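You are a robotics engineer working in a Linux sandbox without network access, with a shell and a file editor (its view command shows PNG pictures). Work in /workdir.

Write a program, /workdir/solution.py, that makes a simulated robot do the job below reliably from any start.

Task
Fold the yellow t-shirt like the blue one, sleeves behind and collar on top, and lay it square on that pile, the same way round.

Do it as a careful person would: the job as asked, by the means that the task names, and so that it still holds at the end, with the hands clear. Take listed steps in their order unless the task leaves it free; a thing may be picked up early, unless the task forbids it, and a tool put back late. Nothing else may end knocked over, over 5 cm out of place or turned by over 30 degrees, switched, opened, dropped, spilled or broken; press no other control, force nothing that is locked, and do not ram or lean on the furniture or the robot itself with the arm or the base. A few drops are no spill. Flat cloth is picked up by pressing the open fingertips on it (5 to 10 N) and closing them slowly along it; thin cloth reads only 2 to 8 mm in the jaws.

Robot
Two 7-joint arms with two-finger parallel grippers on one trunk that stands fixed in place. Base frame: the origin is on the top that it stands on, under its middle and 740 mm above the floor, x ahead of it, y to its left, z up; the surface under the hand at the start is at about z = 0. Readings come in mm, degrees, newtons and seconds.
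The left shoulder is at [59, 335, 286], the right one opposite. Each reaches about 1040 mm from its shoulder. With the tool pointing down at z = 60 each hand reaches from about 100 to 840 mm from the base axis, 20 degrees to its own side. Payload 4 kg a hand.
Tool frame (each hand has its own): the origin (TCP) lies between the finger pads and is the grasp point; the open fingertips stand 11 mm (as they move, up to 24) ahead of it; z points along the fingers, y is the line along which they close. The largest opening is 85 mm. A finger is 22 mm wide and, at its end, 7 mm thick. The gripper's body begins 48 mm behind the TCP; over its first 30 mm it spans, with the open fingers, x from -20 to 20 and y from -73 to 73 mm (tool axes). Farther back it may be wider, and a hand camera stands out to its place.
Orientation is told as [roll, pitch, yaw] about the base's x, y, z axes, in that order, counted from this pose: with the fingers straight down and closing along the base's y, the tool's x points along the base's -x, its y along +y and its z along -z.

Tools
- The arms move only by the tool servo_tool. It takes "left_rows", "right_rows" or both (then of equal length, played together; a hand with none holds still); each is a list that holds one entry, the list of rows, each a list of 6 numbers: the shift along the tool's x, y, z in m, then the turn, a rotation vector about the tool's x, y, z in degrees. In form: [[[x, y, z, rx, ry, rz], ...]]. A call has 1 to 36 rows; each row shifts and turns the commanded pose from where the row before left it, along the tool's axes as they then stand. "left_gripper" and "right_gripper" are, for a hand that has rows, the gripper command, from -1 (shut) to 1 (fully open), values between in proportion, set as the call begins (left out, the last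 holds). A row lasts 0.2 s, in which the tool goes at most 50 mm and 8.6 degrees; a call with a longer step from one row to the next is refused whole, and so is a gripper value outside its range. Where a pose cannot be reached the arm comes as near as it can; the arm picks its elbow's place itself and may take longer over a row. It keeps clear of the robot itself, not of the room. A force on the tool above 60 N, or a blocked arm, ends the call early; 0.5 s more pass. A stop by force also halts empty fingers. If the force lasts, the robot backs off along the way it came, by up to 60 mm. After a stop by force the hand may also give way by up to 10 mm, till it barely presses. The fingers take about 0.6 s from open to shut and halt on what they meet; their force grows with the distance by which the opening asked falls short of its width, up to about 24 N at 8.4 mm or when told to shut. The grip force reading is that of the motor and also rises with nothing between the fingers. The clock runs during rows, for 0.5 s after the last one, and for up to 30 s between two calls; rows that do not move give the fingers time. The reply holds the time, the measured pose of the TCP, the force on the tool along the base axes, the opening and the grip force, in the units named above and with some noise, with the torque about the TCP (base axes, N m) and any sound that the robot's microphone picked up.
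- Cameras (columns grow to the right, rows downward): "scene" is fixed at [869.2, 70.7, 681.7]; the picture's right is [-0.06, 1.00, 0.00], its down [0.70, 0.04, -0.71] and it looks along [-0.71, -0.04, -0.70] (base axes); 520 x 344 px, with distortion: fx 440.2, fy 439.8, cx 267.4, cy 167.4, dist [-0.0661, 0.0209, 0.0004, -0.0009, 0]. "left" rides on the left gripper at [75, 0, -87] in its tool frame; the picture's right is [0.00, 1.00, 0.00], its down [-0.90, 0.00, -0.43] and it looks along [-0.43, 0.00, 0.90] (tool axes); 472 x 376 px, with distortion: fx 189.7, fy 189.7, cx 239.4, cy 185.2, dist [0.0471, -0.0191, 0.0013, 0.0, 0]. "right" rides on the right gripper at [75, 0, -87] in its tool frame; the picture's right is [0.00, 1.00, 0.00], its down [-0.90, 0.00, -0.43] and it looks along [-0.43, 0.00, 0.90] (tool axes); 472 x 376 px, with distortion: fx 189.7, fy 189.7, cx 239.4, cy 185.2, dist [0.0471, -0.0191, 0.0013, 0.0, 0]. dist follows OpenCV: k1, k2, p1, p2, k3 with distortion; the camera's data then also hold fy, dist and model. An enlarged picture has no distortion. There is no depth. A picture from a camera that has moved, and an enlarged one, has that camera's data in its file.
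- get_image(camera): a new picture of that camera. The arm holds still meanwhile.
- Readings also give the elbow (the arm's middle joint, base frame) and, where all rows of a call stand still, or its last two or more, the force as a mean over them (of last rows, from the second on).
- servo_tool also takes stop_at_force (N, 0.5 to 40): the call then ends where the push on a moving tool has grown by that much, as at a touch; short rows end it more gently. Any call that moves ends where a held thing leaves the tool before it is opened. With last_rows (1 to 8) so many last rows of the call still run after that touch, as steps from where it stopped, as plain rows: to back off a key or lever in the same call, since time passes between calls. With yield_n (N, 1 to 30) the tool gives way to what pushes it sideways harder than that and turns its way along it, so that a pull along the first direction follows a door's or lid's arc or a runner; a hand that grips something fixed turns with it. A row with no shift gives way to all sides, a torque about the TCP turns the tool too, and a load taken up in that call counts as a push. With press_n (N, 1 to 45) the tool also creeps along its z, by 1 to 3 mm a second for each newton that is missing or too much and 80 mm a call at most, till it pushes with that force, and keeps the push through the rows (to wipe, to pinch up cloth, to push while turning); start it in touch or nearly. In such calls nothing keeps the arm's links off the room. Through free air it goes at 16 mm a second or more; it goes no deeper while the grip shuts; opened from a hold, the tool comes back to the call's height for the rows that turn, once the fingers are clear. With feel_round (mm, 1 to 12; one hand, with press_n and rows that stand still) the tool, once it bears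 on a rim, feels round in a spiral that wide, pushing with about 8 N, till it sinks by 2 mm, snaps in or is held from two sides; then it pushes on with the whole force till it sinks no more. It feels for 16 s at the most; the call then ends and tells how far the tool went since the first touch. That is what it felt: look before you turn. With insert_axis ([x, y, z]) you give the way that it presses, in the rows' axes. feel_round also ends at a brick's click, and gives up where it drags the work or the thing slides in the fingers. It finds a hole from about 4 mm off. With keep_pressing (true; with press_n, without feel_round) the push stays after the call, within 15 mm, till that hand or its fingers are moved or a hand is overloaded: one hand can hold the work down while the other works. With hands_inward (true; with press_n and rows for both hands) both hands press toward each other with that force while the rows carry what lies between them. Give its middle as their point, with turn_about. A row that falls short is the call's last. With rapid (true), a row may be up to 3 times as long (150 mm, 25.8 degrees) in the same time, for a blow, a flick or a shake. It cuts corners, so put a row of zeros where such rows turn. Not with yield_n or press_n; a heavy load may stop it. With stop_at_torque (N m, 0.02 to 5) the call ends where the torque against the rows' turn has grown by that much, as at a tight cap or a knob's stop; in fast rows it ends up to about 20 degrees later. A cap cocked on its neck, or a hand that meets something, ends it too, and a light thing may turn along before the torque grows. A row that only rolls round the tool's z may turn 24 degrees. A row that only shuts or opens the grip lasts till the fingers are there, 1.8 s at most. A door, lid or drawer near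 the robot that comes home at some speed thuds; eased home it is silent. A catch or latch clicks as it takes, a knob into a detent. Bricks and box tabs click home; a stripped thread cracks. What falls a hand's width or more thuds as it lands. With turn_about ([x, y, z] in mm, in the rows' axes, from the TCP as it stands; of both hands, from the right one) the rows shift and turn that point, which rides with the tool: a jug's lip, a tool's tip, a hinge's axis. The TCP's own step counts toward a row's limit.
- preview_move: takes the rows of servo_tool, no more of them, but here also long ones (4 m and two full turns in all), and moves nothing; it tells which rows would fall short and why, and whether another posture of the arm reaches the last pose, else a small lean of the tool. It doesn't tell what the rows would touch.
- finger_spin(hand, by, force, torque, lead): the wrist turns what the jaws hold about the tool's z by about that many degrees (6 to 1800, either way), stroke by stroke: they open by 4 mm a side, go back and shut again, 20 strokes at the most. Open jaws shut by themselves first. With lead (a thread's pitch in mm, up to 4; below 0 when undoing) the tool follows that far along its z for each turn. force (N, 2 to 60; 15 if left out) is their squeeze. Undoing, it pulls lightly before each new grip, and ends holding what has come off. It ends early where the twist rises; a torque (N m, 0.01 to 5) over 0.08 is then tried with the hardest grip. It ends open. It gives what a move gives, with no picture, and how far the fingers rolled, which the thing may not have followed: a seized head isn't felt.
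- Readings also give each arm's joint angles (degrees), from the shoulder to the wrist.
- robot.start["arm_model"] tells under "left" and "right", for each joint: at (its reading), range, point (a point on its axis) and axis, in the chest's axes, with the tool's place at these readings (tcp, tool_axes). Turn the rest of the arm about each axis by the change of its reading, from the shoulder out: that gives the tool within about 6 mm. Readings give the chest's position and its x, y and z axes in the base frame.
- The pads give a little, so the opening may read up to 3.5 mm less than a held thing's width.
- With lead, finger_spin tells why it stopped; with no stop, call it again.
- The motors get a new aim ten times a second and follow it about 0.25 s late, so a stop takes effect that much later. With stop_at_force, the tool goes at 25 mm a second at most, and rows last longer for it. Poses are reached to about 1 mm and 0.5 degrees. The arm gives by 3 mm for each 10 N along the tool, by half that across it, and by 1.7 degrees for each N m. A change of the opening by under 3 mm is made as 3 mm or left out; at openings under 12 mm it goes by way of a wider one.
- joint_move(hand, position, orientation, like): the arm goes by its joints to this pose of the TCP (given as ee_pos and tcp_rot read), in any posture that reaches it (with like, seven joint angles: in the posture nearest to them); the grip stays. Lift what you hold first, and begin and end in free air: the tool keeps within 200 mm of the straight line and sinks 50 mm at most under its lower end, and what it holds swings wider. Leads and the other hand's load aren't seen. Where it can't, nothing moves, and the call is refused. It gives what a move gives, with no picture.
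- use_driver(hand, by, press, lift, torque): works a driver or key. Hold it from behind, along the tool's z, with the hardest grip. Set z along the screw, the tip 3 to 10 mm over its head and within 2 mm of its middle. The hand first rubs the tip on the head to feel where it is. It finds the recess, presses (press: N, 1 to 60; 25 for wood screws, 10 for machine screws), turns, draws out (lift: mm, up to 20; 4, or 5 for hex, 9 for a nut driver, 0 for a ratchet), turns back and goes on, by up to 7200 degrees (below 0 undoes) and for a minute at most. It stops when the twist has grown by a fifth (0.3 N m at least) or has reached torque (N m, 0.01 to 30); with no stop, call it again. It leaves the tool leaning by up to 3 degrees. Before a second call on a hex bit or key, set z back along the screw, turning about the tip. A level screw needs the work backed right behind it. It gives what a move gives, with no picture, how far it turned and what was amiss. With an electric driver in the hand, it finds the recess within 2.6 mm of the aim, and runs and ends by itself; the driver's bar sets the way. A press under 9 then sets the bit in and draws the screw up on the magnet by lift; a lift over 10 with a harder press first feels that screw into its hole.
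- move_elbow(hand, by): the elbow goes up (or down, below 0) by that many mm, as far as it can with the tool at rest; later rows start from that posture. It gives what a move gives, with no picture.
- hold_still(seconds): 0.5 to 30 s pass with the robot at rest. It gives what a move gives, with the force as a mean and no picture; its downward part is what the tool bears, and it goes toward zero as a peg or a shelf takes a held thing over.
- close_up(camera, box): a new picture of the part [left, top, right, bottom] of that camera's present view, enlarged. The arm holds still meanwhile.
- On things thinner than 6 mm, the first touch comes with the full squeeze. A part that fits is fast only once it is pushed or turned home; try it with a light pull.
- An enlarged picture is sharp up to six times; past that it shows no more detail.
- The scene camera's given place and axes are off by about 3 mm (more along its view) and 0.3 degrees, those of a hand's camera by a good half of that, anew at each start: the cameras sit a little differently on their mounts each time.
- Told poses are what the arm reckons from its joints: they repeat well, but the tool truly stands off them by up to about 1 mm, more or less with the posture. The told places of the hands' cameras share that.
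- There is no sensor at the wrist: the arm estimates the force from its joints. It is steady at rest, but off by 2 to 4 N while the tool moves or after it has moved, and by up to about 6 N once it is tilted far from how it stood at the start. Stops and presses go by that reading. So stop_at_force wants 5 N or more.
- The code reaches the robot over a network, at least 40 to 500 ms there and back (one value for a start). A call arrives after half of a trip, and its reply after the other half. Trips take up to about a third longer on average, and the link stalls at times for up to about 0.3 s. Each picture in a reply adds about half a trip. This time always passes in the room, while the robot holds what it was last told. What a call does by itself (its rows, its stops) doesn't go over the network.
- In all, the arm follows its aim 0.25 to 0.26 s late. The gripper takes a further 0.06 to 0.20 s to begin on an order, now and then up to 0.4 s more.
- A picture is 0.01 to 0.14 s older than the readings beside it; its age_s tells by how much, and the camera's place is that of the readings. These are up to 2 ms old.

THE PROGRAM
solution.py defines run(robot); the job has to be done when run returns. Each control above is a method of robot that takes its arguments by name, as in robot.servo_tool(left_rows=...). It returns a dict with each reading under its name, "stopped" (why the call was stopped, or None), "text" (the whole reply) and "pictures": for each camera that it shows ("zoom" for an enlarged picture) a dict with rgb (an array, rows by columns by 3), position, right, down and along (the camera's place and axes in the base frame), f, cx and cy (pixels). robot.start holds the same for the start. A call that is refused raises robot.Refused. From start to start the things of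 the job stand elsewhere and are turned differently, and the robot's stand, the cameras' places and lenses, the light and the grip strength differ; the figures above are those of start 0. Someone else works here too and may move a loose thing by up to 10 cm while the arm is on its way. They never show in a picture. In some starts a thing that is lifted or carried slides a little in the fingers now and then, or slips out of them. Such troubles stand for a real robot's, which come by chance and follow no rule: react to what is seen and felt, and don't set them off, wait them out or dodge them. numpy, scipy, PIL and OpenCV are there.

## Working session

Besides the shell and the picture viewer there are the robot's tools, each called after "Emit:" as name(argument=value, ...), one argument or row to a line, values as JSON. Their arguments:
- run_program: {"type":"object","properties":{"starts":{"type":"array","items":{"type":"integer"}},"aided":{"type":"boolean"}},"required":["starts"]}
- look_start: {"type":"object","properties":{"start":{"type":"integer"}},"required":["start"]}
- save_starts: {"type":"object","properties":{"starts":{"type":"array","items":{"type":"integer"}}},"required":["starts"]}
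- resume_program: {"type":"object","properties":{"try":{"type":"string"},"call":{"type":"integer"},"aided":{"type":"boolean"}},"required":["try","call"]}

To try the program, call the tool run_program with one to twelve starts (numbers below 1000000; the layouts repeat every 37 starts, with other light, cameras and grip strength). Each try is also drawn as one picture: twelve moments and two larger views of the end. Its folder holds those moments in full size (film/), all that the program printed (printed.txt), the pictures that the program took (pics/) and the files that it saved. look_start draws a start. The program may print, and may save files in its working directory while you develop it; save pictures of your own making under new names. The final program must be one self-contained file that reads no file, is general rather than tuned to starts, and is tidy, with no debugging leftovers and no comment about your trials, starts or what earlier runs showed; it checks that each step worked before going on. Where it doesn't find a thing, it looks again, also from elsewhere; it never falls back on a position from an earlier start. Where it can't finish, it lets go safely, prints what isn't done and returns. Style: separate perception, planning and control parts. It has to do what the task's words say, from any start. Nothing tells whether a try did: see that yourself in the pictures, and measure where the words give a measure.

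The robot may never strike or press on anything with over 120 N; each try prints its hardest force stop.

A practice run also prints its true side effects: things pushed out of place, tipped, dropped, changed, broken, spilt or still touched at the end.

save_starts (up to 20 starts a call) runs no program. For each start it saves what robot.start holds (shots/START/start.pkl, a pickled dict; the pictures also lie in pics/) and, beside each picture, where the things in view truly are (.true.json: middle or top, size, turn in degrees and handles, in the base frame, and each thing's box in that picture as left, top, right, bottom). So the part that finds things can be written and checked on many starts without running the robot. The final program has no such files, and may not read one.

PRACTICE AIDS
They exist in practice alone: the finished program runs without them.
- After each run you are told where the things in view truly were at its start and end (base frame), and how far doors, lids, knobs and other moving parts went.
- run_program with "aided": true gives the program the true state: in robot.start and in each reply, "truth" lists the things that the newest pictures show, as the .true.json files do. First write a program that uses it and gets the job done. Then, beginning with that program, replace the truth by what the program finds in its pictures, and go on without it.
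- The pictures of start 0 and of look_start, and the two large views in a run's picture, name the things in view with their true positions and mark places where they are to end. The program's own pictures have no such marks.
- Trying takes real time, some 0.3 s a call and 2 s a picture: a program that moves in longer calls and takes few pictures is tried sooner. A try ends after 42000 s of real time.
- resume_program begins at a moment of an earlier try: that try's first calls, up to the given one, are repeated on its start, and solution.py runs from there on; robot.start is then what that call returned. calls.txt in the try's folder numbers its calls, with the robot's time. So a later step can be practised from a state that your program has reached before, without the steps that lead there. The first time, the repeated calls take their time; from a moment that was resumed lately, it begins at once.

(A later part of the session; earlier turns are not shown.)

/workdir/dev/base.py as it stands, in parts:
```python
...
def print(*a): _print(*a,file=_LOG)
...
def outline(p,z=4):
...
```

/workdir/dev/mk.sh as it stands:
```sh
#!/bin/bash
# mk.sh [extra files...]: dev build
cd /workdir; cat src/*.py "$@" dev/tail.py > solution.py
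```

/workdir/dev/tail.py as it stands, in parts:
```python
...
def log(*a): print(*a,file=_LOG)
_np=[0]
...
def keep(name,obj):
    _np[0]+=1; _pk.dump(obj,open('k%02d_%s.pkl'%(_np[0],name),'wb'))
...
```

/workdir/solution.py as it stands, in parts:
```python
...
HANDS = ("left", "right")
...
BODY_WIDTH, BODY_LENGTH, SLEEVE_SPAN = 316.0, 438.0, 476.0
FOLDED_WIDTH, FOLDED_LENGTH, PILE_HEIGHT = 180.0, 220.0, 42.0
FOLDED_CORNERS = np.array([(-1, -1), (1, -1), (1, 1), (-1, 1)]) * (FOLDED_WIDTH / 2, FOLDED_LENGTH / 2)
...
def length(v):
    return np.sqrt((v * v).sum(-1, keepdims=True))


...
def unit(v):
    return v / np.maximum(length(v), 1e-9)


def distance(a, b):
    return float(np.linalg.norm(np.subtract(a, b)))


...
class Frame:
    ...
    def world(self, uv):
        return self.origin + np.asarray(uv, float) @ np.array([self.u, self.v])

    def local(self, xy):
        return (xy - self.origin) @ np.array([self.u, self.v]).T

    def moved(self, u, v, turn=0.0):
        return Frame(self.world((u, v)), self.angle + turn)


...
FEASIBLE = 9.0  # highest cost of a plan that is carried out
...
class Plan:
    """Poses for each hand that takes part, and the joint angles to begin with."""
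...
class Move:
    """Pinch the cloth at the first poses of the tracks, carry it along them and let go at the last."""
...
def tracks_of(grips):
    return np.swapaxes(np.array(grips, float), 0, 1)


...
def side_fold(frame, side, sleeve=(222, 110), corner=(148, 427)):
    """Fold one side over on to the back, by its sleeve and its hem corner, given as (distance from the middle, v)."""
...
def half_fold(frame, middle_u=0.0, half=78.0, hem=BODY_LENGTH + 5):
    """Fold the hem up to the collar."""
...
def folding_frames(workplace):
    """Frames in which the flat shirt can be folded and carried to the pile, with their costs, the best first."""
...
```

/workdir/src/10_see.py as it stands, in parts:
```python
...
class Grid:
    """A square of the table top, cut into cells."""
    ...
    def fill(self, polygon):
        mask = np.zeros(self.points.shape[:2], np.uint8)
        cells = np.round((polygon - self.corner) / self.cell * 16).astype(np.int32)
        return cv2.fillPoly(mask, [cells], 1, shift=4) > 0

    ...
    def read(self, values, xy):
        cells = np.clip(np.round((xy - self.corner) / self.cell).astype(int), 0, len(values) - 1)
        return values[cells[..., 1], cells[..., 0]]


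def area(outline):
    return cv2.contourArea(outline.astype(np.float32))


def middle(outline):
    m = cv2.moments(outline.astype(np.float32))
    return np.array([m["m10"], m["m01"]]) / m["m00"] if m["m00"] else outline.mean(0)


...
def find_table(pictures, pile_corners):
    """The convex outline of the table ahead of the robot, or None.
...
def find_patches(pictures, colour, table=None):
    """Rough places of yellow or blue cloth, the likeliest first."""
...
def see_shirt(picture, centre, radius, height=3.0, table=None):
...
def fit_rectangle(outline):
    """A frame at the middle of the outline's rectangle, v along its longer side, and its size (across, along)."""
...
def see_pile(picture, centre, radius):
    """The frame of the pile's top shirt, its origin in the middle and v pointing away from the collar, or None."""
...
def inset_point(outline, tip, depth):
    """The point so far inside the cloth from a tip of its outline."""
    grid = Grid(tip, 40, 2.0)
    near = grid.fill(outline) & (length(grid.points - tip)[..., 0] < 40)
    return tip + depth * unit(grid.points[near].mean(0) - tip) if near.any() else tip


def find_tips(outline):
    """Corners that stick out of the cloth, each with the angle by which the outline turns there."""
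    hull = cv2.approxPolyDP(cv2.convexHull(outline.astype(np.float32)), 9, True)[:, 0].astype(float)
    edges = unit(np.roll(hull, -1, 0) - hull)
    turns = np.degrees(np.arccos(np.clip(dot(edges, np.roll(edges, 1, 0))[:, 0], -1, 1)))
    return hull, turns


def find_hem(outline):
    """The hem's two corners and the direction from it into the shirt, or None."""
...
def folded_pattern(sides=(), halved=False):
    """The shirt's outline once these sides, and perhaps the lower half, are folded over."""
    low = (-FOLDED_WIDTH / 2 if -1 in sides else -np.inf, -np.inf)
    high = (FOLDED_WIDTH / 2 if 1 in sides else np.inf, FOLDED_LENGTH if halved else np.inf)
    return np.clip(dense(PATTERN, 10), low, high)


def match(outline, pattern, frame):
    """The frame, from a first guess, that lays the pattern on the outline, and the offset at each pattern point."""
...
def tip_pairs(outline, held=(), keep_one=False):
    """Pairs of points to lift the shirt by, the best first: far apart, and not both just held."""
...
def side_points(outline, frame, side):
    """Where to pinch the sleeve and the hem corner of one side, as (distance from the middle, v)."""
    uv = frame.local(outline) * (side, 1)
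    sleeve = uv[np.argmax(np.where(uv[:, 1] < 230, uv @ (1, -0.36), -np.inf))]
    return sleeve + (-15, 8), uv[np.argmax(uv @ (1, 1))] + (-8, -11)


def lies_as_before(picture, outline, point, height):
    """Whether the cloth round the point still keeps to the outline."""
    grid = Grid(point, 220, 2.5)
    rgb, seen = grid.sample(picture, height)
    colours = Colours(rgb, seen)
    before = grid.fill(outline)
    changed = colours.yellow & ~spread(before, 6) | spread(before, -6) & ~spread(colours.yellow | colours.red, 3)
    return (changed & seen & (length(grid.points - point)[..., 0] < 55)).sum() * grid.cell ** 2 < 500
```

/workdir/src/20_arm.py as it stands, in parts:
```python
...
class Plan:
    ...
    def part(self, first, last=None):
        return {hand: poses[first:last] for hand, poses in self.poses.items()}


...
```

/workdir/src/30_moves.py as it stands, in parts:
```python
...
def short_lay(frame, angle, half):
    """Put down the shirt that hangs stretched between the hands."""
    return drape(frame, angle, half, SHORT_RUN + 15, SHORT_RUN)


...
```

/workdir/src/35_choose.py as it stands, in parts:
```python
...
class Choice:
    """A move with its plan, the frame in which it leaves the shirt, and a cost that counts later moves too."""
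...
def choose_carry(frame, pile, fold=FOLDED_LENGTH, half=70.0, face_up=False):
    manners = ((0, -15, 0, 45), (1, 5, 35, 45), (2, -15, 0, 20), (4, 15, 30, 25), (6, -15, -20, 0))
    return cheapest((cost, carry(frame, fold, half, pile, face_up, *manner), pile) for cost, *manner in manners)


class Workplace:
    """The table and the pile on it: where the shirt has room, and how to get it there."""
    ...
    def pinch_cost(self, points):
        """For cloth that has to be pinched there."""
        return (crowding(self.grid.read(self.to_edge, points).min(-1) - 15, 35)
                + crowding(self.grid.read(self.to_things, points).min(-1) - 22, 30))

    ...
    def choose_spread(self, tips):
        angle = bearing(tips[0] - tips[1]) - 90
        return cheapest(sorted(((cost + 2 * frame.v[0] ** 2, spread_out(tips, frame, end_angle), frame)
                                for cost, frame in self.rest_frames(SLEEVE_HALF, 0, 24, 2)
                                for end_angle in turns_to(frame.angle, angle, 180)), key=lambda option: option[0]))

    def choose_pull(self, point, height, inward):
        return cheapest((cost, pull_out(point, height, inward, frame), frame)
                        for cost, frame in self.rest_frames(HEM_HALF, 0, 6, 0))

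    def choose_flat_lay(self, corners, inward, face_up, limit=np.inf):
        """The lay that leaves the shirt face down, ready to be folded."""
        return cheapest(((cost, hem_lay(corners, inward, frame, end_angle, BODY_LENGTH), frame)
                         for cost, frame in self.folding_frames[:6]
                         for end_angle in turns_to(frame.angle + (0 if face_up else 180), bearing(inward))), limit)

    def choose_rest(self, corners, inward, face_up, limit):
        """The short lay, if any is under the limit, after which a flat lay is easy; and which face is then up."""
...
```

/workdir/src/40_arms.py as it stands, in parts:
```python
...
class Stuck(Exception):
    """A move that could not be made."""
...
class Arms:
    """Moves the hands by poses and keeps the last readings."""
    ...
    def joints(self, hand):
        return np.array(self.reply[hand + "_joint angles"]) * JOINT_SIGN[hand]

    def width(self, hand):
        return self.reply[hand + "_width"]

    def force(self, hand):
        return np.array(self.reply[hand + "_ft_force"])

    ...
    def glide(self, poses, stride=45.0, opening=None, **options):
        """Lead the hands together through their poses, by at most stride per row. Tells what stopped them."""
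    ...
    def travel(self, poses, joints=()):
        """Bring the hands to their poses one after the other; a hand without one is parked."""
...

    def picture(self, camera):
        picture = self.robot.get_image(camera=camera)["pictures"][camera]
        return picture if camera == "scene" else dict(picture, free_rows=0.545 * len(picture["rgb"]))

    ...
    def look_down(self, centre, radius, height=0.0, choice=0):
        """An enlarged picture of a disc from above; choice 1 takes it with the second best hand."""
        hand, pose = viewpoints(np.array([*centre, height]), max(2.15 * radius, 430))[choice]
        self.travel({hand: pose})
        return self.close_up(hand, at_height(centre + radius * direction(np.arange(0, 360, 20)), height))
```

View /workdir/tmp/m.jpg

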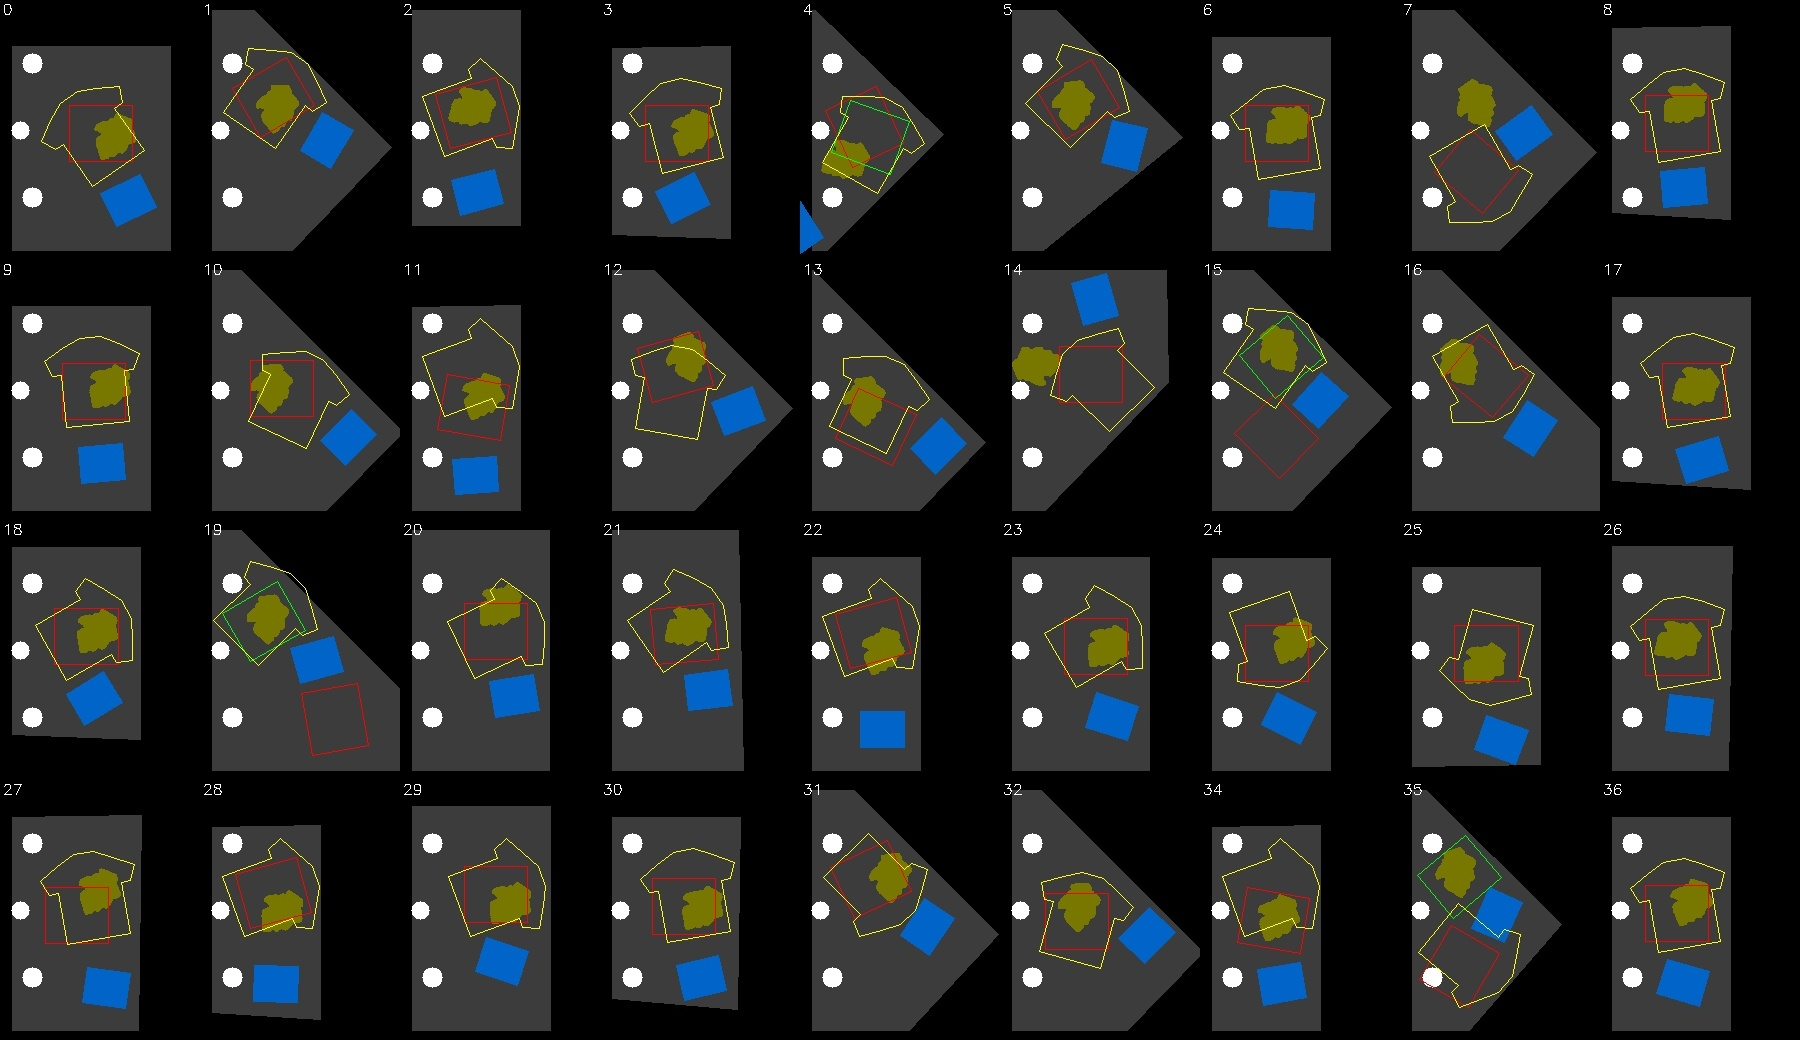

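```bash
cd /workdir && cat > src/50_job.py <<'E'


# ================================================================ control: handling the cloth

class Hands:
    """Carries out planned moves with the cloth, and checks by sight and touch that they take."""

    def __init__(self, arms):
        self.arms = arms
        self.baulked = False  # the last move was given up because the cloth seemed to have been moved

    def take(self, move, plan, outline, height):
        """Go to the cloth and pinch it. Tells whether every hand holds it."""
        arms = self.arms
        arms.travel({hand: poses[0] for hand, poses in plan.poses.items()}, plan.joints)
        self.baulked = not self.baulked and not all(
            lies_as_before(arms.picture(hand), outline, poses[PINCH, :2], height) for hand, poses in plan.poses.items())
        if self.baulked:
            return False
        for deeper in (0, 1.5):
            if arms.glide(plan.part(1, PINCH), 70, move.opening):
                break
            if self.pinch({hand: poses[PINCH] - np.r_[0, 0, deeper, 0, 0, 0] for hand, poses in plan.poses.items()},
                          move.opening):
                return True
            arms.glide({hand: [arms.aim[hand] + (0, 0, rise, 0, 0, 0) for rise in (2, 4, 6)] for hand in plan.poses},
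                       opening=move.opening)
        arms.glide(plan.part(0, 1), 70)
        return False

    def pinch(self, poses, opening):
        """Press the open fingertips on the cloth and close them, easing up as they lengthen."""
        arms = self.arms
        if arms.glide({hand: [pose] for hand, pose in poses.items()}, 15):
            return False
        rises = np.array([-0.5, -1, -0.5, 0, 0.5]) + (opening - 34) / 6 * np.array([0.5, 1, 1, 1, 1])
        thick = {hand: 0.3 * max(arms.force(hand)[2] - 10, 0) for hand in poses}
        arms.glide({hand: [pose + (0, 0, rise + thick[hand], 0, 0, 0) for rise in rises] for hand, pose in poses.items()},
                   opening=0, rapid=False)
        return self.holding(poses)

    def holding(self, hands):
        return all(self.arms.width(hand) > 0.9 for hand in hands)

    def lead(self, move, plan, first, last):
        """Carry the cloth along a part of the plan. If that fails, it is brought back to where it was taken."""
        arms = self.arms
        stopped = arms.glide(plan.part(first, last), move.stride)
        if not stopped and self.holding(plan.poses):
            return True
        print("A move was broken off:", stopped or "the cloth left the fingers")
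        reached = np.argmin(sum(length(poses[:last, :3] - arms.aim[hand][:3]) for hand, poses in plan.poses.items())[PINCH:])
        arms.glide({hand: [*poses[PINCH + reached:PINCH:-1], poses[PINCH] + (0, 0, 10, 0, 0, 0)]
                    for hand, poses in plan.poses.items()}, move.stride)
        arms.glide({hand: [arms.aim[hand] + (0, 0, rise, 0, 0, 0) for rise in (1, 3, 6, 30, 100, 160)]
                    for hand in plan.poses}, 75, 28)
        return False

    def let_go(self, plan):
        self.arms.glide(plan.part(RELEASE), 75, 28)

    def perform(self, move, plan, outline, height=3.0):
        """Tells whether the move was made to its end."""
        if plan.cost > FEASIBLE or not self.take(move, plan, outline, height):
            return False
        if not self.lead(move, plan, PINCH + 1, RELEASE):
            return False
        self.let_go(plan)
        return True

    def spread(self, choice, outline):
        """Like perform, but the hands move apart only till the cloth is taut."""
        arms, move, plan = self.arms, choice.move, choice.plan
        stretch = RELEASE - 4
        if not self.take(move, plan, outline, 10) or not self.lead(move, plan, PINCH + 1, stretch):
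            return False
        if arms.glide(plan.part(stretch, stretch + 1), stop_at_force=6):
            half = distance(*(arms.aim[hand][:2] for hand in plan.poses)) / 2 - 12
            angle = move.tracks[0, -1, 3] - 90
            grips = [[arms.aim[hand] for hand in plan.poses], *short_lay(choice.frame, angle, half)]
            tracks = tracks_of(grips)
            tracks[:, 0, 3:] = tracks[:, 1, 3:]
            shorter = Move(tracks).plan({hand: (arms.aim[hand], arms.joints(hand)) for hand in plan.poses})
            plan = Plan(shorter.cost, {hand: np.vstack([poses[:stretch], shorter.poses[hand][1:]])
                                       for hand, poses in plan.poses.items()}, plan.joints)
        if not self.lead(move, plan, stretch, RELEASE):
            return False
        self.let_go(plan)
        return True


# ================================================================ control: the job

# Poses of the left hand, mirrored for the right one, from which the table is surveyed: from ahead, then the sides.
SURVEYS = np.array([(310, 170, 540, 0, 20, 0), (270, 230, 500, 0, 26, 0), (150, 500, 520, 90, 0, 20)], float)


class Setback(Exception):
    """The shirt does not lie as the next step needs it."""


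class Job:
    def __init__(self, arms):
        self.arms, self.hands = arms, Hands(arms)
        self.table = self.workplace = None
        self.place = None  # where the shirt is thought to be
        self.leeway = 1.0  # grows with each new beginning

    # ---- looking

    def survey(self, pose):
        self.arms.travel({"left": pose, "right": pose * (1, -1, 1, -1, 1, -1)})
        return [self.arms.picture(camera) for camera in (*HANDS, "scene")]

    def search(self, colour, known=None, pictures=None):
        """Places where cloth of this colour may be, looking from further viewpoints as long as more are asked for."""
        if known is not None:
            yield known
        for pose in SURVEYS:
            yield from find_patches(pictures or self.survey(pose), colour, self.table if colour == "yellow" else None)[:3]
            pictures = None

    def look_at_pile(self, place, choice=0):
        return see_pile(self.arms.look_down(place, 210, PILE_HEIGHT, choice), place, 210)

    def find_pile(self, known=None, pictures=None):
        for choice in (0, 1):
            for place in self.search("blue", known, pictures):
                pile = self.look_at_pile(place, choice)
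                if pile and distance(pile.origin, place) > 45:
                    pile = self.look_at_pile(pile.origin, choice) or pile
                if pile:
                    return pile
        raise Stuck("the pile of folded shirts is not to be seen")

    def check_pile(self):
        """Look at the pile again; if it has been moved, plan the work anew."""
        known = self.workplace.pile
        pile = self.look_at_pile(known.origin) or self.look_at_pile(known.origin, 1) or known
        if abs(known.local(pile.world(FOLDED_CORNERS)) - FOLDED_CORNERS).max() > 20:
            pile = self.look_at_pile(pile.origin) or pile
            self.workplace = Workplace(self.table, pile)
        return pile

    def look_round(self):
        pictures = self.survey(SURVEYS[0])
        pile = self.find_pile(pictures=pictures)
        self.table = find_table(pictures[:2], pile.world(FOLDED_CORNERS))
        if self.table is None:
            self.table = find_table(self.survey(SURVEYS[1])[:2], pile.world(FOLDED_CORNERS))
        if self.table is None:
            raise Stuck("the table's edges are not to be seen")
        self.workplace = Workplace(self.table, pile)
        self.place = next(self.search("yellow", pictures=pictures), None)

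    def look_at_shirt(self, radius, height=3.0):
        for place in self.search("yellow", self.place):
            shirt = None
            for choice in (0, 0, 1):
                picture = self.arms.look_down(place, radius, height, choice)
                shirt = see_shirt(picture, place, radius, height, self.table if height < PILE_HEIGHT else None) or shirt
                if shirt is None or shirt.whole:
                    break
                place, size = cv2.minEnclosingCircle(shirt.outline.astype(np.float32))
                place, radius = np.array(place), min(size + 70, 340)
            if shirt:
                self.place = middle(shirt.outline)
                return shirt
        raise Stuck("the yellow shirt is not to be seen")

    def fits(self, shirt, frame, sides, worst):
        """The shirt's frame, if it lies as it should with these sides folded."""
        frame, _, gaps = match(shirt.outline, folded_pattern(sides), frame)
        neat = np.percentile(gaps, 80) < 10 * self.leeway and gaps.max() < worst * self.leeway
        return frame if neat and shirt.print_area < 150 else None

    # ---- laying the shirt flat

    def shake_out(self, shirt, held, keep_one):
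        """Lift the shirt by two tips, or else by one, and put it down more open. Tells where the hands let go."""
        work = self.workplace
        for tips in [pair for pair in tip_pairs(shirt.outline, held, keep_one) if work.pinch_cost(pair) < 5][:4]:
            choice = work.choose_spread(tips)
            if choice.cost < 40:
                if not self.hands.spread(choice, shirt.outline):
                    return held
                self.place = choice.frame.world((0, SHORT_RUN / 2))
                return [self.arms.aim[hand][:2] for hand in HANDS]
        for point, height in work.single_pinches(shirt.outline):
            choice = work.choose_pull(point, height, unit(middle(shirt.outline) - point))
            if choice.cost < 60:
                if self.hands.perform(choice.move, choice.plan, shirt.outline, height + 10):
                    self.place = choice.frame.world((0, SHORT_RUN / 2))
                return []
        raise Stuck("the shirt lies where no hand can pinch it")

    def lay_flat(self):
        """Bring the shirt to lie flat and face down where it can be folded. Tells its frame and how it looks."""
        expected, hidden_face, held, shakes = None, None, [], 0
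        for _ in range(14):
            shirt = self.look_at_shirt(300 if expected or held or hidden_face is not None else 220)
            frame = expected and self.fits(shirt, expected, (), 34)
            if frame and all(side_fold(frame, side).plan().cost < FEASIBLE for side in (-1, 1)):
                return frame, shirt
            hem, choice = find_hem(shirt.outline), Choice()
            if hem and self.workplace.pinch_cost(hem[0] + hem[1] * 4) < 9:
                face_up = shirt.print_area > 150 or bool(hidden_face)
                choice, face = self.workplace.choose_hem_lay(*hem, face_up, hidden_face is None)
            expected, hidden_face = None, None
            if choice.move is None or choice.plan.cost > FEASIBLE:
                held, shakes = self.shake_out(shirt, held, shakes % 2 == 0), shakes + 1
            elif self.hands.perform(choice.move, choice.plan, shirt.outline):
                held, hidden_face, expected = [], face, choice.frame if face is None else None
                self.place = choice.frame.world((0, BODY_LENGTH * 0.45 if expected else SHORT_RUN / 2))
        raise Stuck("the shirt would not lie flat")

    # ---- folding

    def fold(self, frame, shirt, sides, make_move):
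        """Make the next fold on the shirt whose sides are folded so far. Tells its frame."""
        for _ in range(3):
            shirt = shirt or self.look_at_shirt(290 if len(sides) < 2 else 260, 3 + 3 * len(sides))
            frame = self.fits(shirt, frame, sides, (34, 34, 24)[len(sides)])
            if frame is None:
                raise Setback("a fold came out crooked")
            move = make_move(shirt.outline, frame)
            if self.hands.perform(move, move.plan(), shirt.outline):
                return frame
            shirt = None
        raise Setback("a fold could not be made")

    def fold_up(self):
        frame, shirt = self.lay_flat()
        frame = self.fold(frame, shirt, (), lambda outline, f: side_fold(f, 1, *side_points(outline, f, 1)))
        frame = self.fold(frame, None, (1,), lambda outline, f: side_fold(f, -1, *side_points(outline, f, -1)))
        frame = self.fold(frame, None, (1, -1), lambda outline, f: half_fold(f, *hem_of_strip(outline, f)))
        self.place = frame.world((0, FOLDED_LENGTH / 2))
        return frame

    # ---- piling

    def look_at_folded(self, frame, face_up):
        """The folded shirt, a frame at its middle that is turned like the given one, and its size."""
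        shirt = self.look_at_shirt(190, 15 + PILE_HEIGHT * face_up)
        found, size, flaw = see_folded(shirt.outline, frame)
        if flaw > self.leeway or (shirt.print_area > 150) != face_up:
            raise Setback("the folded shirt is not square")
        return shirt, found, size

    def put_on_pile(self, frame):
        on_pile = False
        for _ in range(5):
            pile = pile if on_pile else self.check_pile()
            shirt, frame, size = self.look_at_folded(frame, on_pile)
            corners = frame.world(FOLDED_CORNERS * size / (FOLDED_WIDTH, FOLDED_LENGTH))
            if on_pile and abs(pile.local(corners) - FOLDED_CORNERS).max() < 16 * self.leeway:
                return
            choice = choose_carry(frame.moved(0, -size[1] / 2), pile, size[1], size[0] / 2 - 20, on_pile)
            if choice.plan.cost > FEASIBLE:
                raise Stuck("both hands cannot reach from the folded shirt to the pile")
            if self.hands.perform(choice.move, choice.plan, shirt.outline, 15 + PILE_HEIGHT * on_pile):
                on_pile, frame, self.place = True, pile, pile.origin
        raise Stuck("the folded shirt does not lie square on the pile")

    def do(self):
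        self.look_round()
        for _ in range(4):
            try:
                return self.put_on_pile(self.fold_up())
            except Setback as setback:
                print("Beginning again:", setback)
                self.leeway += 0.15
                self.check_pile()
        raise Stuck("the shirt would not fold neatly")


def run(robot):
    arms = Arms(robot)
    try:
        Job(arms).do()
        print("The yellow shirt lies folded on the pile.")
    except (Stuck, robot.Refused) as trouble:
        print("Not done: the yellow shirt is not folded and square on the pile, because", trouble)
    arms.withdraw()
E
python3 - <<'E'
s=open('/workdir/src/35_choose.py').read()
s+='''
    def choose_hem_lay(self, corners, inward, face_up, may_rest):
        """The next lay by the hem and, if it is a short one, whether it leaves the shirt face up."""
        flat = self.choose_flat_lay(corners, inward, face_up)
        if flat.cost > self.folding_frames[0][0] + (8 if may_rest else 25):
            rest, face = self.choose_rest(corners, inward, face_up, flat.cost - 4)
            if rest.move:
                return rest, face
        return flat, None

    def single_pinches(self, outline):
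        """Some (point, height) at which one hand may pinch the cloth, on the table or on the pile."""
        tips = [inset_point(outline, tip, 17) for tip in find_tips(outline)[0]]
        grid = Grid(middle(outline), 300, 10.0)
        inner = grid.points[spread(grid.fill(outline), -1)]
        on_pile = inner[(abs(self.pile.local(inner)) < FOLDED_CORNERS[2] - 25).all(-1)]
        free = sorted((point for point in (*tips, *inner[::25]) if self.pinch_cost(point[None]) < 5),
                      key=lambda point: -distance(point, middle(outline)))
        return [(point, 0) for point in free[:6]] + [(point, PILE_HEIGHT) for point in on_pile[::40]]
'''
open('/workdir/src/35_choose.py','w').write(s)
s=open('/workdir/src/10_see.py').read()
s=s.replace('''def lies_as_before(''','''def hem_of_strip(outline, frame):
    """Once both sides are folded: the hem's middle (u), half the distance of two hands on it, and its v."""
    u, v = frame.local(outline).T
    end = u[v > v.max() - 50]
    centre, half = (end.max() + end.min()) / 2, np.ptp(end) / 2 - 10
    return centre, half, np.median(v[(v > v.max() - 25) & (abs(u - centre) < half)])


def see_folded(outline, guess):
    """The folded shirt's frame, turned like the guess, its size, and its flaws as a share of what may pass."""
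    try:
        frame, size = fit_rectangle(outline)
    except (TypeError, IndexError):
        return guess, None, np.inf
    frame = frame.moved(0, 0, 0 if frame.v @ guess.v > 0 else 180)
    sticking_out = (abs(frame.local(outline)) - size / 2).max()
    return frame, size, max(abs(size - (FOLDED_WIDTH + 4, FOLDED_LENGTH + 4)).max() / 20, sticking_out / 14,
                            (1 - area(outline) / size.prod()) / 0.12, np.arccos(min(frame.v @ guess.v, 1)) / 0.6)


def lies_as_before(''')
open('/workdir/src/10_see.py','w').write(s)
s=open('/workdir/src/40_arms.py').read()
s=s.replace('''    def picture(self, camera):''','''    def withdraw(self):
        """Open the hands where they are, lift them and park them."""
        try:
            low = [hand for hand in HANDS if self.width(hand) < 15 or self.aim[hand][2] < 120]
            if low:
                self.glide({hand: [self.aim[hand] + (0, 0, rise, 0, 0, 0) for rise in (1, 3, 6, 120)] for hand in low},
                           opening=40)
            self.travel({})
        except (Stuck, self.robot.Refused):
            print("The arms could not be parked.")

    def picture(self, camera):''')
open('/workdir/src/40_arms.py','w').write(s)
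E
cat >> dev/tail.py <<'E'
def _wrap(owner,name,after):
    g=globals() if owner is None else None
    f=g[name] if g else getattr(owner,name)
    def w(*a,**k):
        t=_t.time(); r=f(*a,**k)
        try: after(r,_t.time()-t,*a,**k)
        except Exception as e: log('  logerr',name,repr(e))
        return r
    g.__setitem__(name,w) if g else setattr(owner,name,w)
def _F(f): return f and '(%.0f,%.0f,%.1f)'%(*f.origin,f.angle)
def _C(c): return 'cost %.1f plan %.1f %s'%(c.cost,c.plan.cost if c.plan else -1,_F(c.frame))
if 'Job' in globals():
    def _ls(r,t,p,c,rad,h=3.,table=None):
        keep('look',dict(p=p,c=c,r=rad,h=h,table=table,truth=SPY.truth)); log('  SHIRT k%02d'%_np[0],r and (int(area(r.outline)),r.whole,int(r.print_area)))
    _wrap(None,'see_shirt',_ls)
    _wrap(None,'see_pile',lambda r,t,*a:log('  PILE',_F(r)))
    _wrap(None,'find_table',lambda r,t,*a:log('  TABLE',r is not None and r.round().astype(int).tolist()))
    _wrap(None,'find_hem',lambda r,t,*a:log('  HEM',r and r[0].round().tolist()))
    _wrap(None,'match',lambda r,t,*a:log('  MATCH',_F(r[0]),'%.1f %.1f'%(np.percentile(r[2],80),r[2].max()),r[1][r[2].argmax()].round()))
    _wrap(None,'side_points',lambda r,t,*a:log('  SIDE',np.round(r).tolist()))
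    _wrap(None,'hem_of_strip',lambda r,t,*a:log('  STRIP',np.round(r)))
    _wrap(None,'see_folded',lambda r,t,*a:log('  FOLDED',_F(r[0]),np.round(r[1]),'flaw %.2f'%r[2],'rel',a[1].local(r[0].origin).round(1)))
    _wrap(None,'lies_as_before',lambda r,t,*a:r or (keep('hover',a),log('  MOVED? k%02d'%_np[0])))
    _wrap(Workplace,'find_folding_frames',lambda r,t,*a:log('  FRAMES %.0fs'%t,[('%.1f'%c,_F(f)) for c,f in r[:3]]))
    _wrap(Workplace,'choose_spread',lambda r,t,*a:log('== SPREAD',a[1].round().tolist(),_C(r)))
    _wrap(Workplace,'choose_pull',lambda r,t,*a:log('== PULL',a[1].round().tolist(),_C(r)))
    _wrap(Workplace,'choose_hem_lay',lambda r,t,*a:log('== HEMLAY %.0fs'%t,'up',a[3],_C(r[0]),'rest',r[1]))
    _take=Hands.take
    def _tk(s,m,p,*a): log('== take cost %.1f'%p.cost,{h:np.round(q[PINCH]).astype(int).tolist() for h,q in p.poses.items()}); return _take(s,m,p,*a)
    Hands.take=_tk
E
dev/mk.sh; python3 -c "import ast;ast.parse(open('/workdir/solution.py').read())"; python3 -m pyflakes solution.py 2>&1 | head
```

```text
python3.13: No module named pyflakes
```

Emit:
run_program(
  starts=[1998,2001,2000,2011],
  aided=true,
)

```text
start 1998: the program ran to its end; ended at 644 s after 204 calls; force stops 0; side effects: none; picture: runs/018_start1998/film.png
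truly, at the start (base frame, mm): yellow t-shirt middle [473.0, 36.0, 31.0], its own corners (two of the hem, then the upper outer ends) [[505.0, 40.0, 2.0], [478.0, 53.0, 1.0], [419.0, 128.0, 1.0], [476.0, -69.0, 2.0]], the middle of its top edge [427.0, 11.0, 2.0], 21% lying open; folded blue t-shirt middle [540.0, 350.0, 31.0], turned 64.0 degrees; folded red t-shirt middle [536.0, 356.0, 10.0], turned 61.0 degrees
truly, at the end (base frame, mm): yellow t-shirt middle [428.0, 1.0, 4.0], its own corners (two of the hem, then the upper outer ends) [[355.0, 270.0, 3.0], [646.0, 154.0, 7.0], [533.0, -149.0, 1.0], [254.0, -40.0, 1.0]], the middle of its top edge [356.0, -186.0, 2.0], 96% lying open; folded blue t-shirt middle [540.0, 350.0, 31.0], turned 64.0 degrees; folded red t-shirt middle [536.0, 356.0, 10.0], turned 61.0 degrees
Not done: the yellow shirt is not folded and square on the pile, because the shirt would not lie flat

start 2001: the program ran to its end; ended at 623 s after 229 calls; force stops 0; side effects: none; picture: runs/018_start2001/film.png
truly, at the start (base frame, mm): yellow t-shirt middle [360.0, 15.0, 31.0], its own corners (two of the hem, then the upper outer ends) [[392.0, 18.0, 2.0], [366.0, 32.0, 1.0], [312.0, 110.0, 1.0], [357.0, -89.0, 2.0]], the middle of its top edge [313.0, -7.0, 2.0], 21% lying open; folded blue t-shirt middle [313.0, 337.0, 31.0], turned 64.0 degrees; folded red t-shirt middle [309.0, 344.0, 10.0], turned 61.0 degrees
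truly, at the end (base frame, mm): yellow t-shirt middle [320.0, -24.0, 4.0], its own corners (two of the hem, then the upper outer ends) [[223.0, 228.0, 2.0], [509.0, 158.0, 6.0], [437.0, -141.0, 6.0], [143.0, -105.0, 2.0]], the middle of its top edge [275.0, -219.0, 2.0], 95% lying open; folded blue t-shirt middle [316.0, 341.0, 31.0], turned 62.0 degrees; folded red t-shirt middle [310.0, 346.0, 10.0], turned 61.0 degrees
A move was broken off: the cloth left the fingers
Not done: the yellow shirt is not folded and square on the pile, because the shirt would not lie flat

start 2000: the program ran to its end; ended at 730 s after 227 calls; force stops 0; side effects: none; picture: runs/018_start2000/film.png
truly, at the start (base frame, mm): yellow t-shirt middle [257.0, -110.0, 31.0], its own corners (two of the hem, then the upper outer ends) [[281.0, -89.0, 2.0], [252.0, -93.0, 1.0], [162.0, -61.0, 1.0], [316.0, -197.0, 2.0]], the middle of its top edge [231.0, -155.0, 2.0], 21% lying open
truly, at the end (base frame, mm): yellow t-shirt middle [252.0, -185.0, 4.0], its own corners (two of the hem, then the upper outer ends) [[-28.0, -188.0, 2.0], [149.0, 71.0, 11.0], [430.0, -87.0, 1.0], [259.0, -361.0, 1.0]], the middle of its top edge [417.0, -298.0, 2.0], 94% lying open; folded blue t-shirt middle [285.0, 308.0, 31.0], turned 75.0 degrees; folded red t-shirt middle [278.0, 319.0, 10.0], turned 72.0 degrees
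A move was broken off: the cloth left the fingers
Not done: the yellow shirt is not folded and square on the pile, because the shirt would not lie flat

start 2011: the program ran to its end; ended at 581 s after 222 calls; force stops 0; side effects: none; picture: runs/018_start2011/film.png
truly, at the start (base frame, mm): yellow t-shirt middle [227.0, 52.0, 31.0], its own corners (two of the hem, then the upper outer ends) [[257.0, 40.0, 2.0], [239.0, 64.0, 1.0], [227.0, 158.0, 1.0], [177.0, -40.0, 2.0]], the middle of its top edge [175.0, 54.0, 2.0], 21% lying open; folded blue t-shirt middle [591.0, 277.0, 31.0], turned 45.0 degrees; folded red t-shirt middle [590.0, 291.0, 10.0], turned 42.0 degrees
truly, at the end (base frame, mm): yellow t-shirt middle [282.0, 58.0, 4.0], its own corners (two of the hem, then the upper outer ends) [[40.0, 191.0, 3.0], [321.0, 315.0, 7.0], [468.0, 59.0, 1.0], [184.0, -84.0, 1.0]], the middle of its top edge [370.0, -124.0, 2.0], 95% lying open; folded blue t-shirt middle [591.0, 277.0, 31.0], turned 45.0 degrees; folded red t-shirt middle [590.0, 291.0, 10.0], turned 42.0 degrees
Not done: the yellow shirt is not folded and square on the pile, because the shirt would not lie flat
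```

```bash
cd /workdir; grep -v "^# .* joint" runs/018_start1998/log.txt | cut -c1-200 | head -75
```

```text
# 3 pic left {'top_z': 104.0, 'lies_open': 0.21, 'own_corners': [[505.0, 40.0, 2.0], [478.0, 53.0, 1.0], [419.0, 128.0, 1.0], [476.0, -69.0, 2.0]], 'neck': [427.0, 11.0, 2.0]} None
# 4 pic right {'top_z': 104.0, 'lies_open': 0.21, 'own_corners': [[505.0, 40.0, 2.0], [478.0, 53.0, 1.0], [419.0, 128.0, 1.0], [476.0, -69.0, 2.0]], 'neck': [427.0, 11.0, 2.0]} None
# 5 pic scene {'top_z': 104.0, 'lies_open': 0.21, 'own_corners': [[505.0, 40.0, 2.0], [478.0, 53.0, 1.0], [419.0, 128.0, 1.0], [476.0, -69.0, 2.0]], 'neck': [427.0, 11.0, 2.0]} None
# 8 pic left {'top_z': 104.0, 'lies_open': 0.21, 'own_corners': [[505.0, 40.0, 2.0], [478.0, 53.0, 1.0], [419.0, 128.0, 1.0], [476.0, -69.0, 2.0]], 'neck': [427.0, 11.0, 2.0]} ([540.0, 350.0, 31.0], 6
  PILE (544,351,335.0)
  TABLE [[750, -423], [750, 600], [-40, 600], [-40, -409]]
  FRAMES 10s [('1.0', '(351,-217,70.0)'), ('1.0', '(593,-164,140.0)'), ('1.0', '(383,-242,85.0)')]
# 11 pic left {'top_z': 104.0, 'lies_open': 0.21, 'own_corners': [[505.0, 40.0, 2.0], [478.0, 53.0, 1.0], [419.0, 128.0, 1.0], [476.0, -69.0, 2.0]], 'neck': [427.0, 11.0, 2.0]} None
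  SHIRT k01 (30367, np.True_, 285)
  HEM None
== SPREAD [[421.0, 132.0], [548.0, -39.0]] cost 0.0 plan 0.2 (402,-125,90.0)
== take cost 0.2 {'left': [421, 131, 0, -53, 1, -1], 'right': [547, -39, 0, -53, -1, 1]}
# 15 pic left {'top_z': 104.0, 'lies_open': 0.21, 'own_corners': [[505.0, 40.0, 2.0], [478.0, 53.0, 1.0], [419.0, 128.0, 1.0], [476.0, -69.0, 2.0]], 'neck': [427.0, 11.0, 2.0]} ([540.0, 350.0, 31.0], 
# 16 pic right {'top_z': 104.0, 'lies_open': 0.21, 'own_corners': [[505.0, 40.0, 2.0], [478.0, 53.0, 1.0], [419.0, 128.0, 1.0], [476.0, -69.0, 2.0]], 'neck': [427.0, 11.0, 2.0]} ([540.0, 350.0, 31.0],
# 17 servo 5s t 56.3  l[420, 131, 54] F[1.8, -2.3, 1.7] w33.6 r[547, -39, 54] F[1.6, -3.1, 2.7] w34.3
# 18 servo 13s t 57.5  l[422, 130, 28] F[-1.7, 1.0, 13.3] w34.1 r[548, -38, 26] F[-0.4, -1.9, 5.7] w34.3
# 19 servo 44s t 59.8  l[421, 129, 29] F[-0.9, -0.7, 9.5] w4.3 r[548, -38, 27] F[-1.0, -1.5, 7.6] w3.6
# 20 servo 157s t 64.4  l[295, -129, 435] F[-0.2, -0.5, -1.2] w4.1 r[507, -134, 433] F[-1.6, -0.5, 1.7] w3.6
# 21 servo 200s t 70.9 STOP stopped in row 4 (left hand): the force on the tool changed  l[194, -132, 353] F[1.5, 0.2, -1.2] w4.1 r[610, -133, 352] F[-0.9, -1.7, 2.7] w3.6
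# 22 servo 84s t 74.0  l[205, 153, 33] F[0.3, -1.2, 3.2] w4.1 r[598, 156, 34] F[0.7, -0.9, 1.8] w3.6
# 23 servo 52s t 77.0  l[204, 154, 202] F[0.2, 1.9, -0.2] w28.1 r[596, 152, 203] F[-0.3, -1.9, 0.8] w27.6
# 26 pic left {'top_z': 26.0, 'lies_open': 0.62, 'own_corners': [[559.0, -98.0, 2.0], [256.0, -90.0, 2.0], [191.0, 143.0, 1.0], [632.0, 109.0, 6.0]], 'neck': [396.0, 1.0, 6.0]} None
  SHIRT k02 (90941, np.True_, 0)
  HEM [[252.0, -96.0], [560.0, -99.0]]
== HEMLAY 0s up False cost 1.9 plan 1.9 (351,-217,70.0) rest None
== take cost 1.9 {'right': [258, -92, 0, -1, 0, 0], 'left': [554, -95, 0, -181, 0, 0]}
# 30 pic right {'top_z': 26.0, 'lies_open': 0.62, 'own_corners': [[559.0, -98.0, 2.0], [256.0, -90.0, 2.0], [191.0, 143.0, 1.0], [632.0, 109.0, 6.0]], 'neck': [396.0, 1.0, 6.0]} None
# 31 pic left {'top_z': 26.0, 'lies_open': 0.62, 'own_corners': [[559.0, -98.0, 2.0], [256.0, -90.0, 2.0], [191.0, 143.0, 1.0], [632.0, 109.0, 6.0]], 'neck': [396.0, 1.0, 6.0]} None
# 32 servo 2s t 102.4  l[553, -95, 54] F[-0.2, -0.3, 1.8] w34.1 r[258, -92, 54] F[0.0, -2.1, 1.9] w34.3
# 33 servo 17s t 103.7  l[553, -95, 25] F[2.0, -0.1, 3.6] w34.1 r[258, -92, 26] F[1.2, -1.2, 4.7] w34.8
# 34 servo 66s t 105.9  l[553, -94, 26] F[1.6, 0.9, 2.7] w1.7 r[259, -91, 26] F[0.0, 0.2, 8.2] w2.4
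# 35 servo 110s t 115.0  l[361, 246, 32] F[0.8, -0.7, 1.1] w1.7 r[642, 143, 35] F[-1.5, -2.0, 0.8] w2.4
# 36 servo 38s t 118.4  l[373, 276, 202] F[0.9, 0.7, 0.0] w27.6 r[648, 169, 200] F[0.2, -2.4, 2.1] w28.3
# 39 pic right {'top_z': 28.0, 'lies_open': 0.95, 'own_corners': [[360.0, 252.0, 2.0], [661.0, 153.0, 4.0], [546.0, -145.0, 1.0], [232.0, -36.0, 1.0]], 'neck': [387.0, -206.0, 2.0]} ([540.0, 350.0, 31
  SHIRT k03 (142383, np.False_, 0)
# 43 pic left {'top_z': 28.0, 'lies_open': 0.95, 'own_corners': [[360.0, 252.0, 2.0], [661.0, 153.0, 4.0], [546.0, -145.0, 1.0], [232.0, -36.0, 1.0]], 'neck': [387.0, -206.0, 2.0]} None
  SHIRT k04 (143246, np.True_, 0)
  MATCH (389,-212,72.3) 7.5 50.0 [-238.  102.]
  HEM [[669.0, 157.0], [367.0, 253.0]]
== HEMLAY 0s up False cost 1.6 plan 1.6 (351,-217,70.0) rest None
== take cost 1.6 {'left': [669, 153, 3, -198, 17, -5], 'right': [372, 248, 0, -18, 0, 0]}
# 47 pic left {'top_z': 28.0, 'lies_open': 0.95, 'own_corners': [[360.0, 252.0, 2.0], [661.0, 153.0, 4.0], [546.0, -145.0, 1.0], [232.0, -36.0, 1.0]], 'neck': [387.0, -206.0, 2.0]} ([540.0, 350.0, 31.
# 48 pic right {'top_z': 28.0, 'lies_open': 0.95, 'own_corners': [[360.0, 252.0, 2.0], [661.0, 153.0, 4.0], [546.0, -145.0, 1.0], [232.0, -36.0, 1.0]], 'neck': [387.0, -206.0, 2.0]} ([540.0, 350.0, 31
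# 49 servo 2s t 157.3  l[662, 156, 56] F[0.1, -1.7, 3.6] w34.3 r[372, 248, 55] F[-1.8, -0.7, 1.9] w34.3
# 50 servo 11s t 158.6  l[663, 156, 27] F[1.1, -0.1, 3.2] w34.8 r[373, 248, 26] F[0.5, -0.4, 2.8] w34.3
# 51 servo 69s t 160.8  l[662, 156, 28] F[-1.6, -2.7, 2.0] w1.7 r[373, 248, 26] F[0.6, -1.0, 5.7] w1.9
# 52 servo 136s t 168.1  l[642, 144, 34] F[-0.3, -1.4, 0.5] w1.7 r[362, 245, 33] F[-0.8, -2.2, 0.4] w1.9
# 53 servo 21s t 171.0  l[646, 177, 201] F[-0.1, 0.7, 0.4] w27.6 r[372, 276, 201] F[-0.9, -1.0, 3.2] w28.1
# 56 pic right {'top_z': 27.0, 'lies_open': 0.95, 'own_corners': [[351.0, 258.0, 4.0], [646.0, 145.0, 5.0], [546.0, -149.0, 1.0], [255.0, -48.0, 1.0]], 'neck': [356.0, -195.0, 2.0]} ([540.0, 350.0, 31
  SHIRT k05 (142608, np.False_, 0)
# 60 pic left {'top_z': 27.0, 'lies_open': 0.95, 'own_corners': [[351.0, 258.0, 4.0], [646.0, 145.0, 5.0], [546.0, -149.0, 1.0], [255.0, -48.0, 1.0]], 'neck': [356.0, -195.0, 2.0]} None
  SHIRT k06 (143453, np.True_, 0)
  MATCH (359,-202,69.4) 7.5 48.4 [238. 102.]
  HEM [[656.0, 155.0], [362.0, 261.0]]
== HEMLAY 0s up False cost 1.6 plan 1.5 (351,-217,70.0) rest None
== take cost 1.5 {'left': [656, 151, 3, -200, 17, -6], 'right': [367, 255, 0, 160, 0, 0]}
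# 64 pic left {'top_z': 27.0, 'lies_open': 0.95, 'own_corners': [[351.0, 258.0, 4.0], [646.0, 145.0, 5.0], [546.0, -149.0, 1.0], [255.0, -48.0, 1.0]], 'neck': [356.0, -195.0, 2.0]} ([540.0, 350.0, 31.
# 65 pic right {'top_z': 27.0, 'lies_open': 0.95, 'own_corners': [[351.0, 258.0, 4.0], [646.0, 145.0, 5.0], [546.0, -149.0, 1.0], [255.0, -48.0, 1.0]], 'neck': [356.0, -195.0, 2.0]} ([540.0, 350.0, 31
# 66 servo 2s t 210.3  l[648, 153, 56] F[-0.3, -0.4, 0.7] w33.6 r[367, 256, 55] F[0.3, -1.5, 3.2] w34.1
# 67 servo 16s t 211.7  l[649, 153, 27] F[-0.2, -1.0, 2.2] w33.6 r[366, 257, 26] F[0.1, -0.8, 6.0] w34.3
# 68 servo 55s t 214.0  l[648, 152, 28] F[0.8, -2.1, 3.1] w1.7 r[366, 257, 27] F[-0.8, -2.0, 7.1] w2.4
# 69 servo 132s t 221.2  l[641, 142, 35] F[0.2, 0.6, 1.4] w1.7 r[362, 246, 33] F[-2.4, -1.7, 3.1] w2.4
# 70 servo 39s t 224.2  l[646, 177, 200] F[0.1, 0.2, -1.1] w27.6 r[372, 275, 202] F[-1.4, -0.5, 1.6] w28.3
# 73 pic right {'top_z': 23.0, 'lies_open': 0.95, 'own_corners': [[350.0, 260.0, 2.0], [646.0, 151.0, 7.0], [540.0, -151.0, 1.0], [264.0, -52.0, 1.0]], 'neck': [363.0, -194.0, 2.0]} ([540.0, 350.0, 31
  SHIRT k07 (142349, np.False_, 0)
# 77 pic left {'top_z': 23.0, 'lies_open': 0.95, 'own_corners': [[350.0, 260.0, 2.0], [646.0, 151.0, 7.0], [540.0, -151.0, 1.0], [264.0, -52.0, 1.0]], 'neck': [363.0, -194.0, 2.0]} None
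  SHIRT k08 (143364, np.True_, 0)
  MATCH (367,-202,70.5) 7.6 48.8 [238. 102.]
  HEM [[656.0, 161.0], [359.0, 260.0]]
== HEMLAY 0s up False cost 1.6 plan 1.5 (351,-217,70.0) rest None
== take cost 1.5 {'left': [656, 157, 3, -18, 17, -6], 'right': [363, 255, 0, 162, 0, 0]}
# 81 pic left {'top_z': 23.0, 'lies_open': 0.95, 'own_corners': [[350.0, 260.0, 2.0], [646.0, 151.0, 7.0], [540.0, -151.0, 1.0], [264.0, -52.0, 1.0]], 'neck': [363.0, -194.0, 2.0]} ([540.0, 350.0, 31.
  MOVED? k09
# 84 pic left {'top_z': 23.0, 'lies_open': 0.95, 'own_corners': [[350.0, 260.0, 2.0], [646.0, 151.0, 7.0], [540.0, -151.0, 1.0], [264.0, -52.0, 1.0]], 'neck': [363.0, -194.0, 2.0]} None
  SHIRT k10 (142609, np.False_, 0)
```

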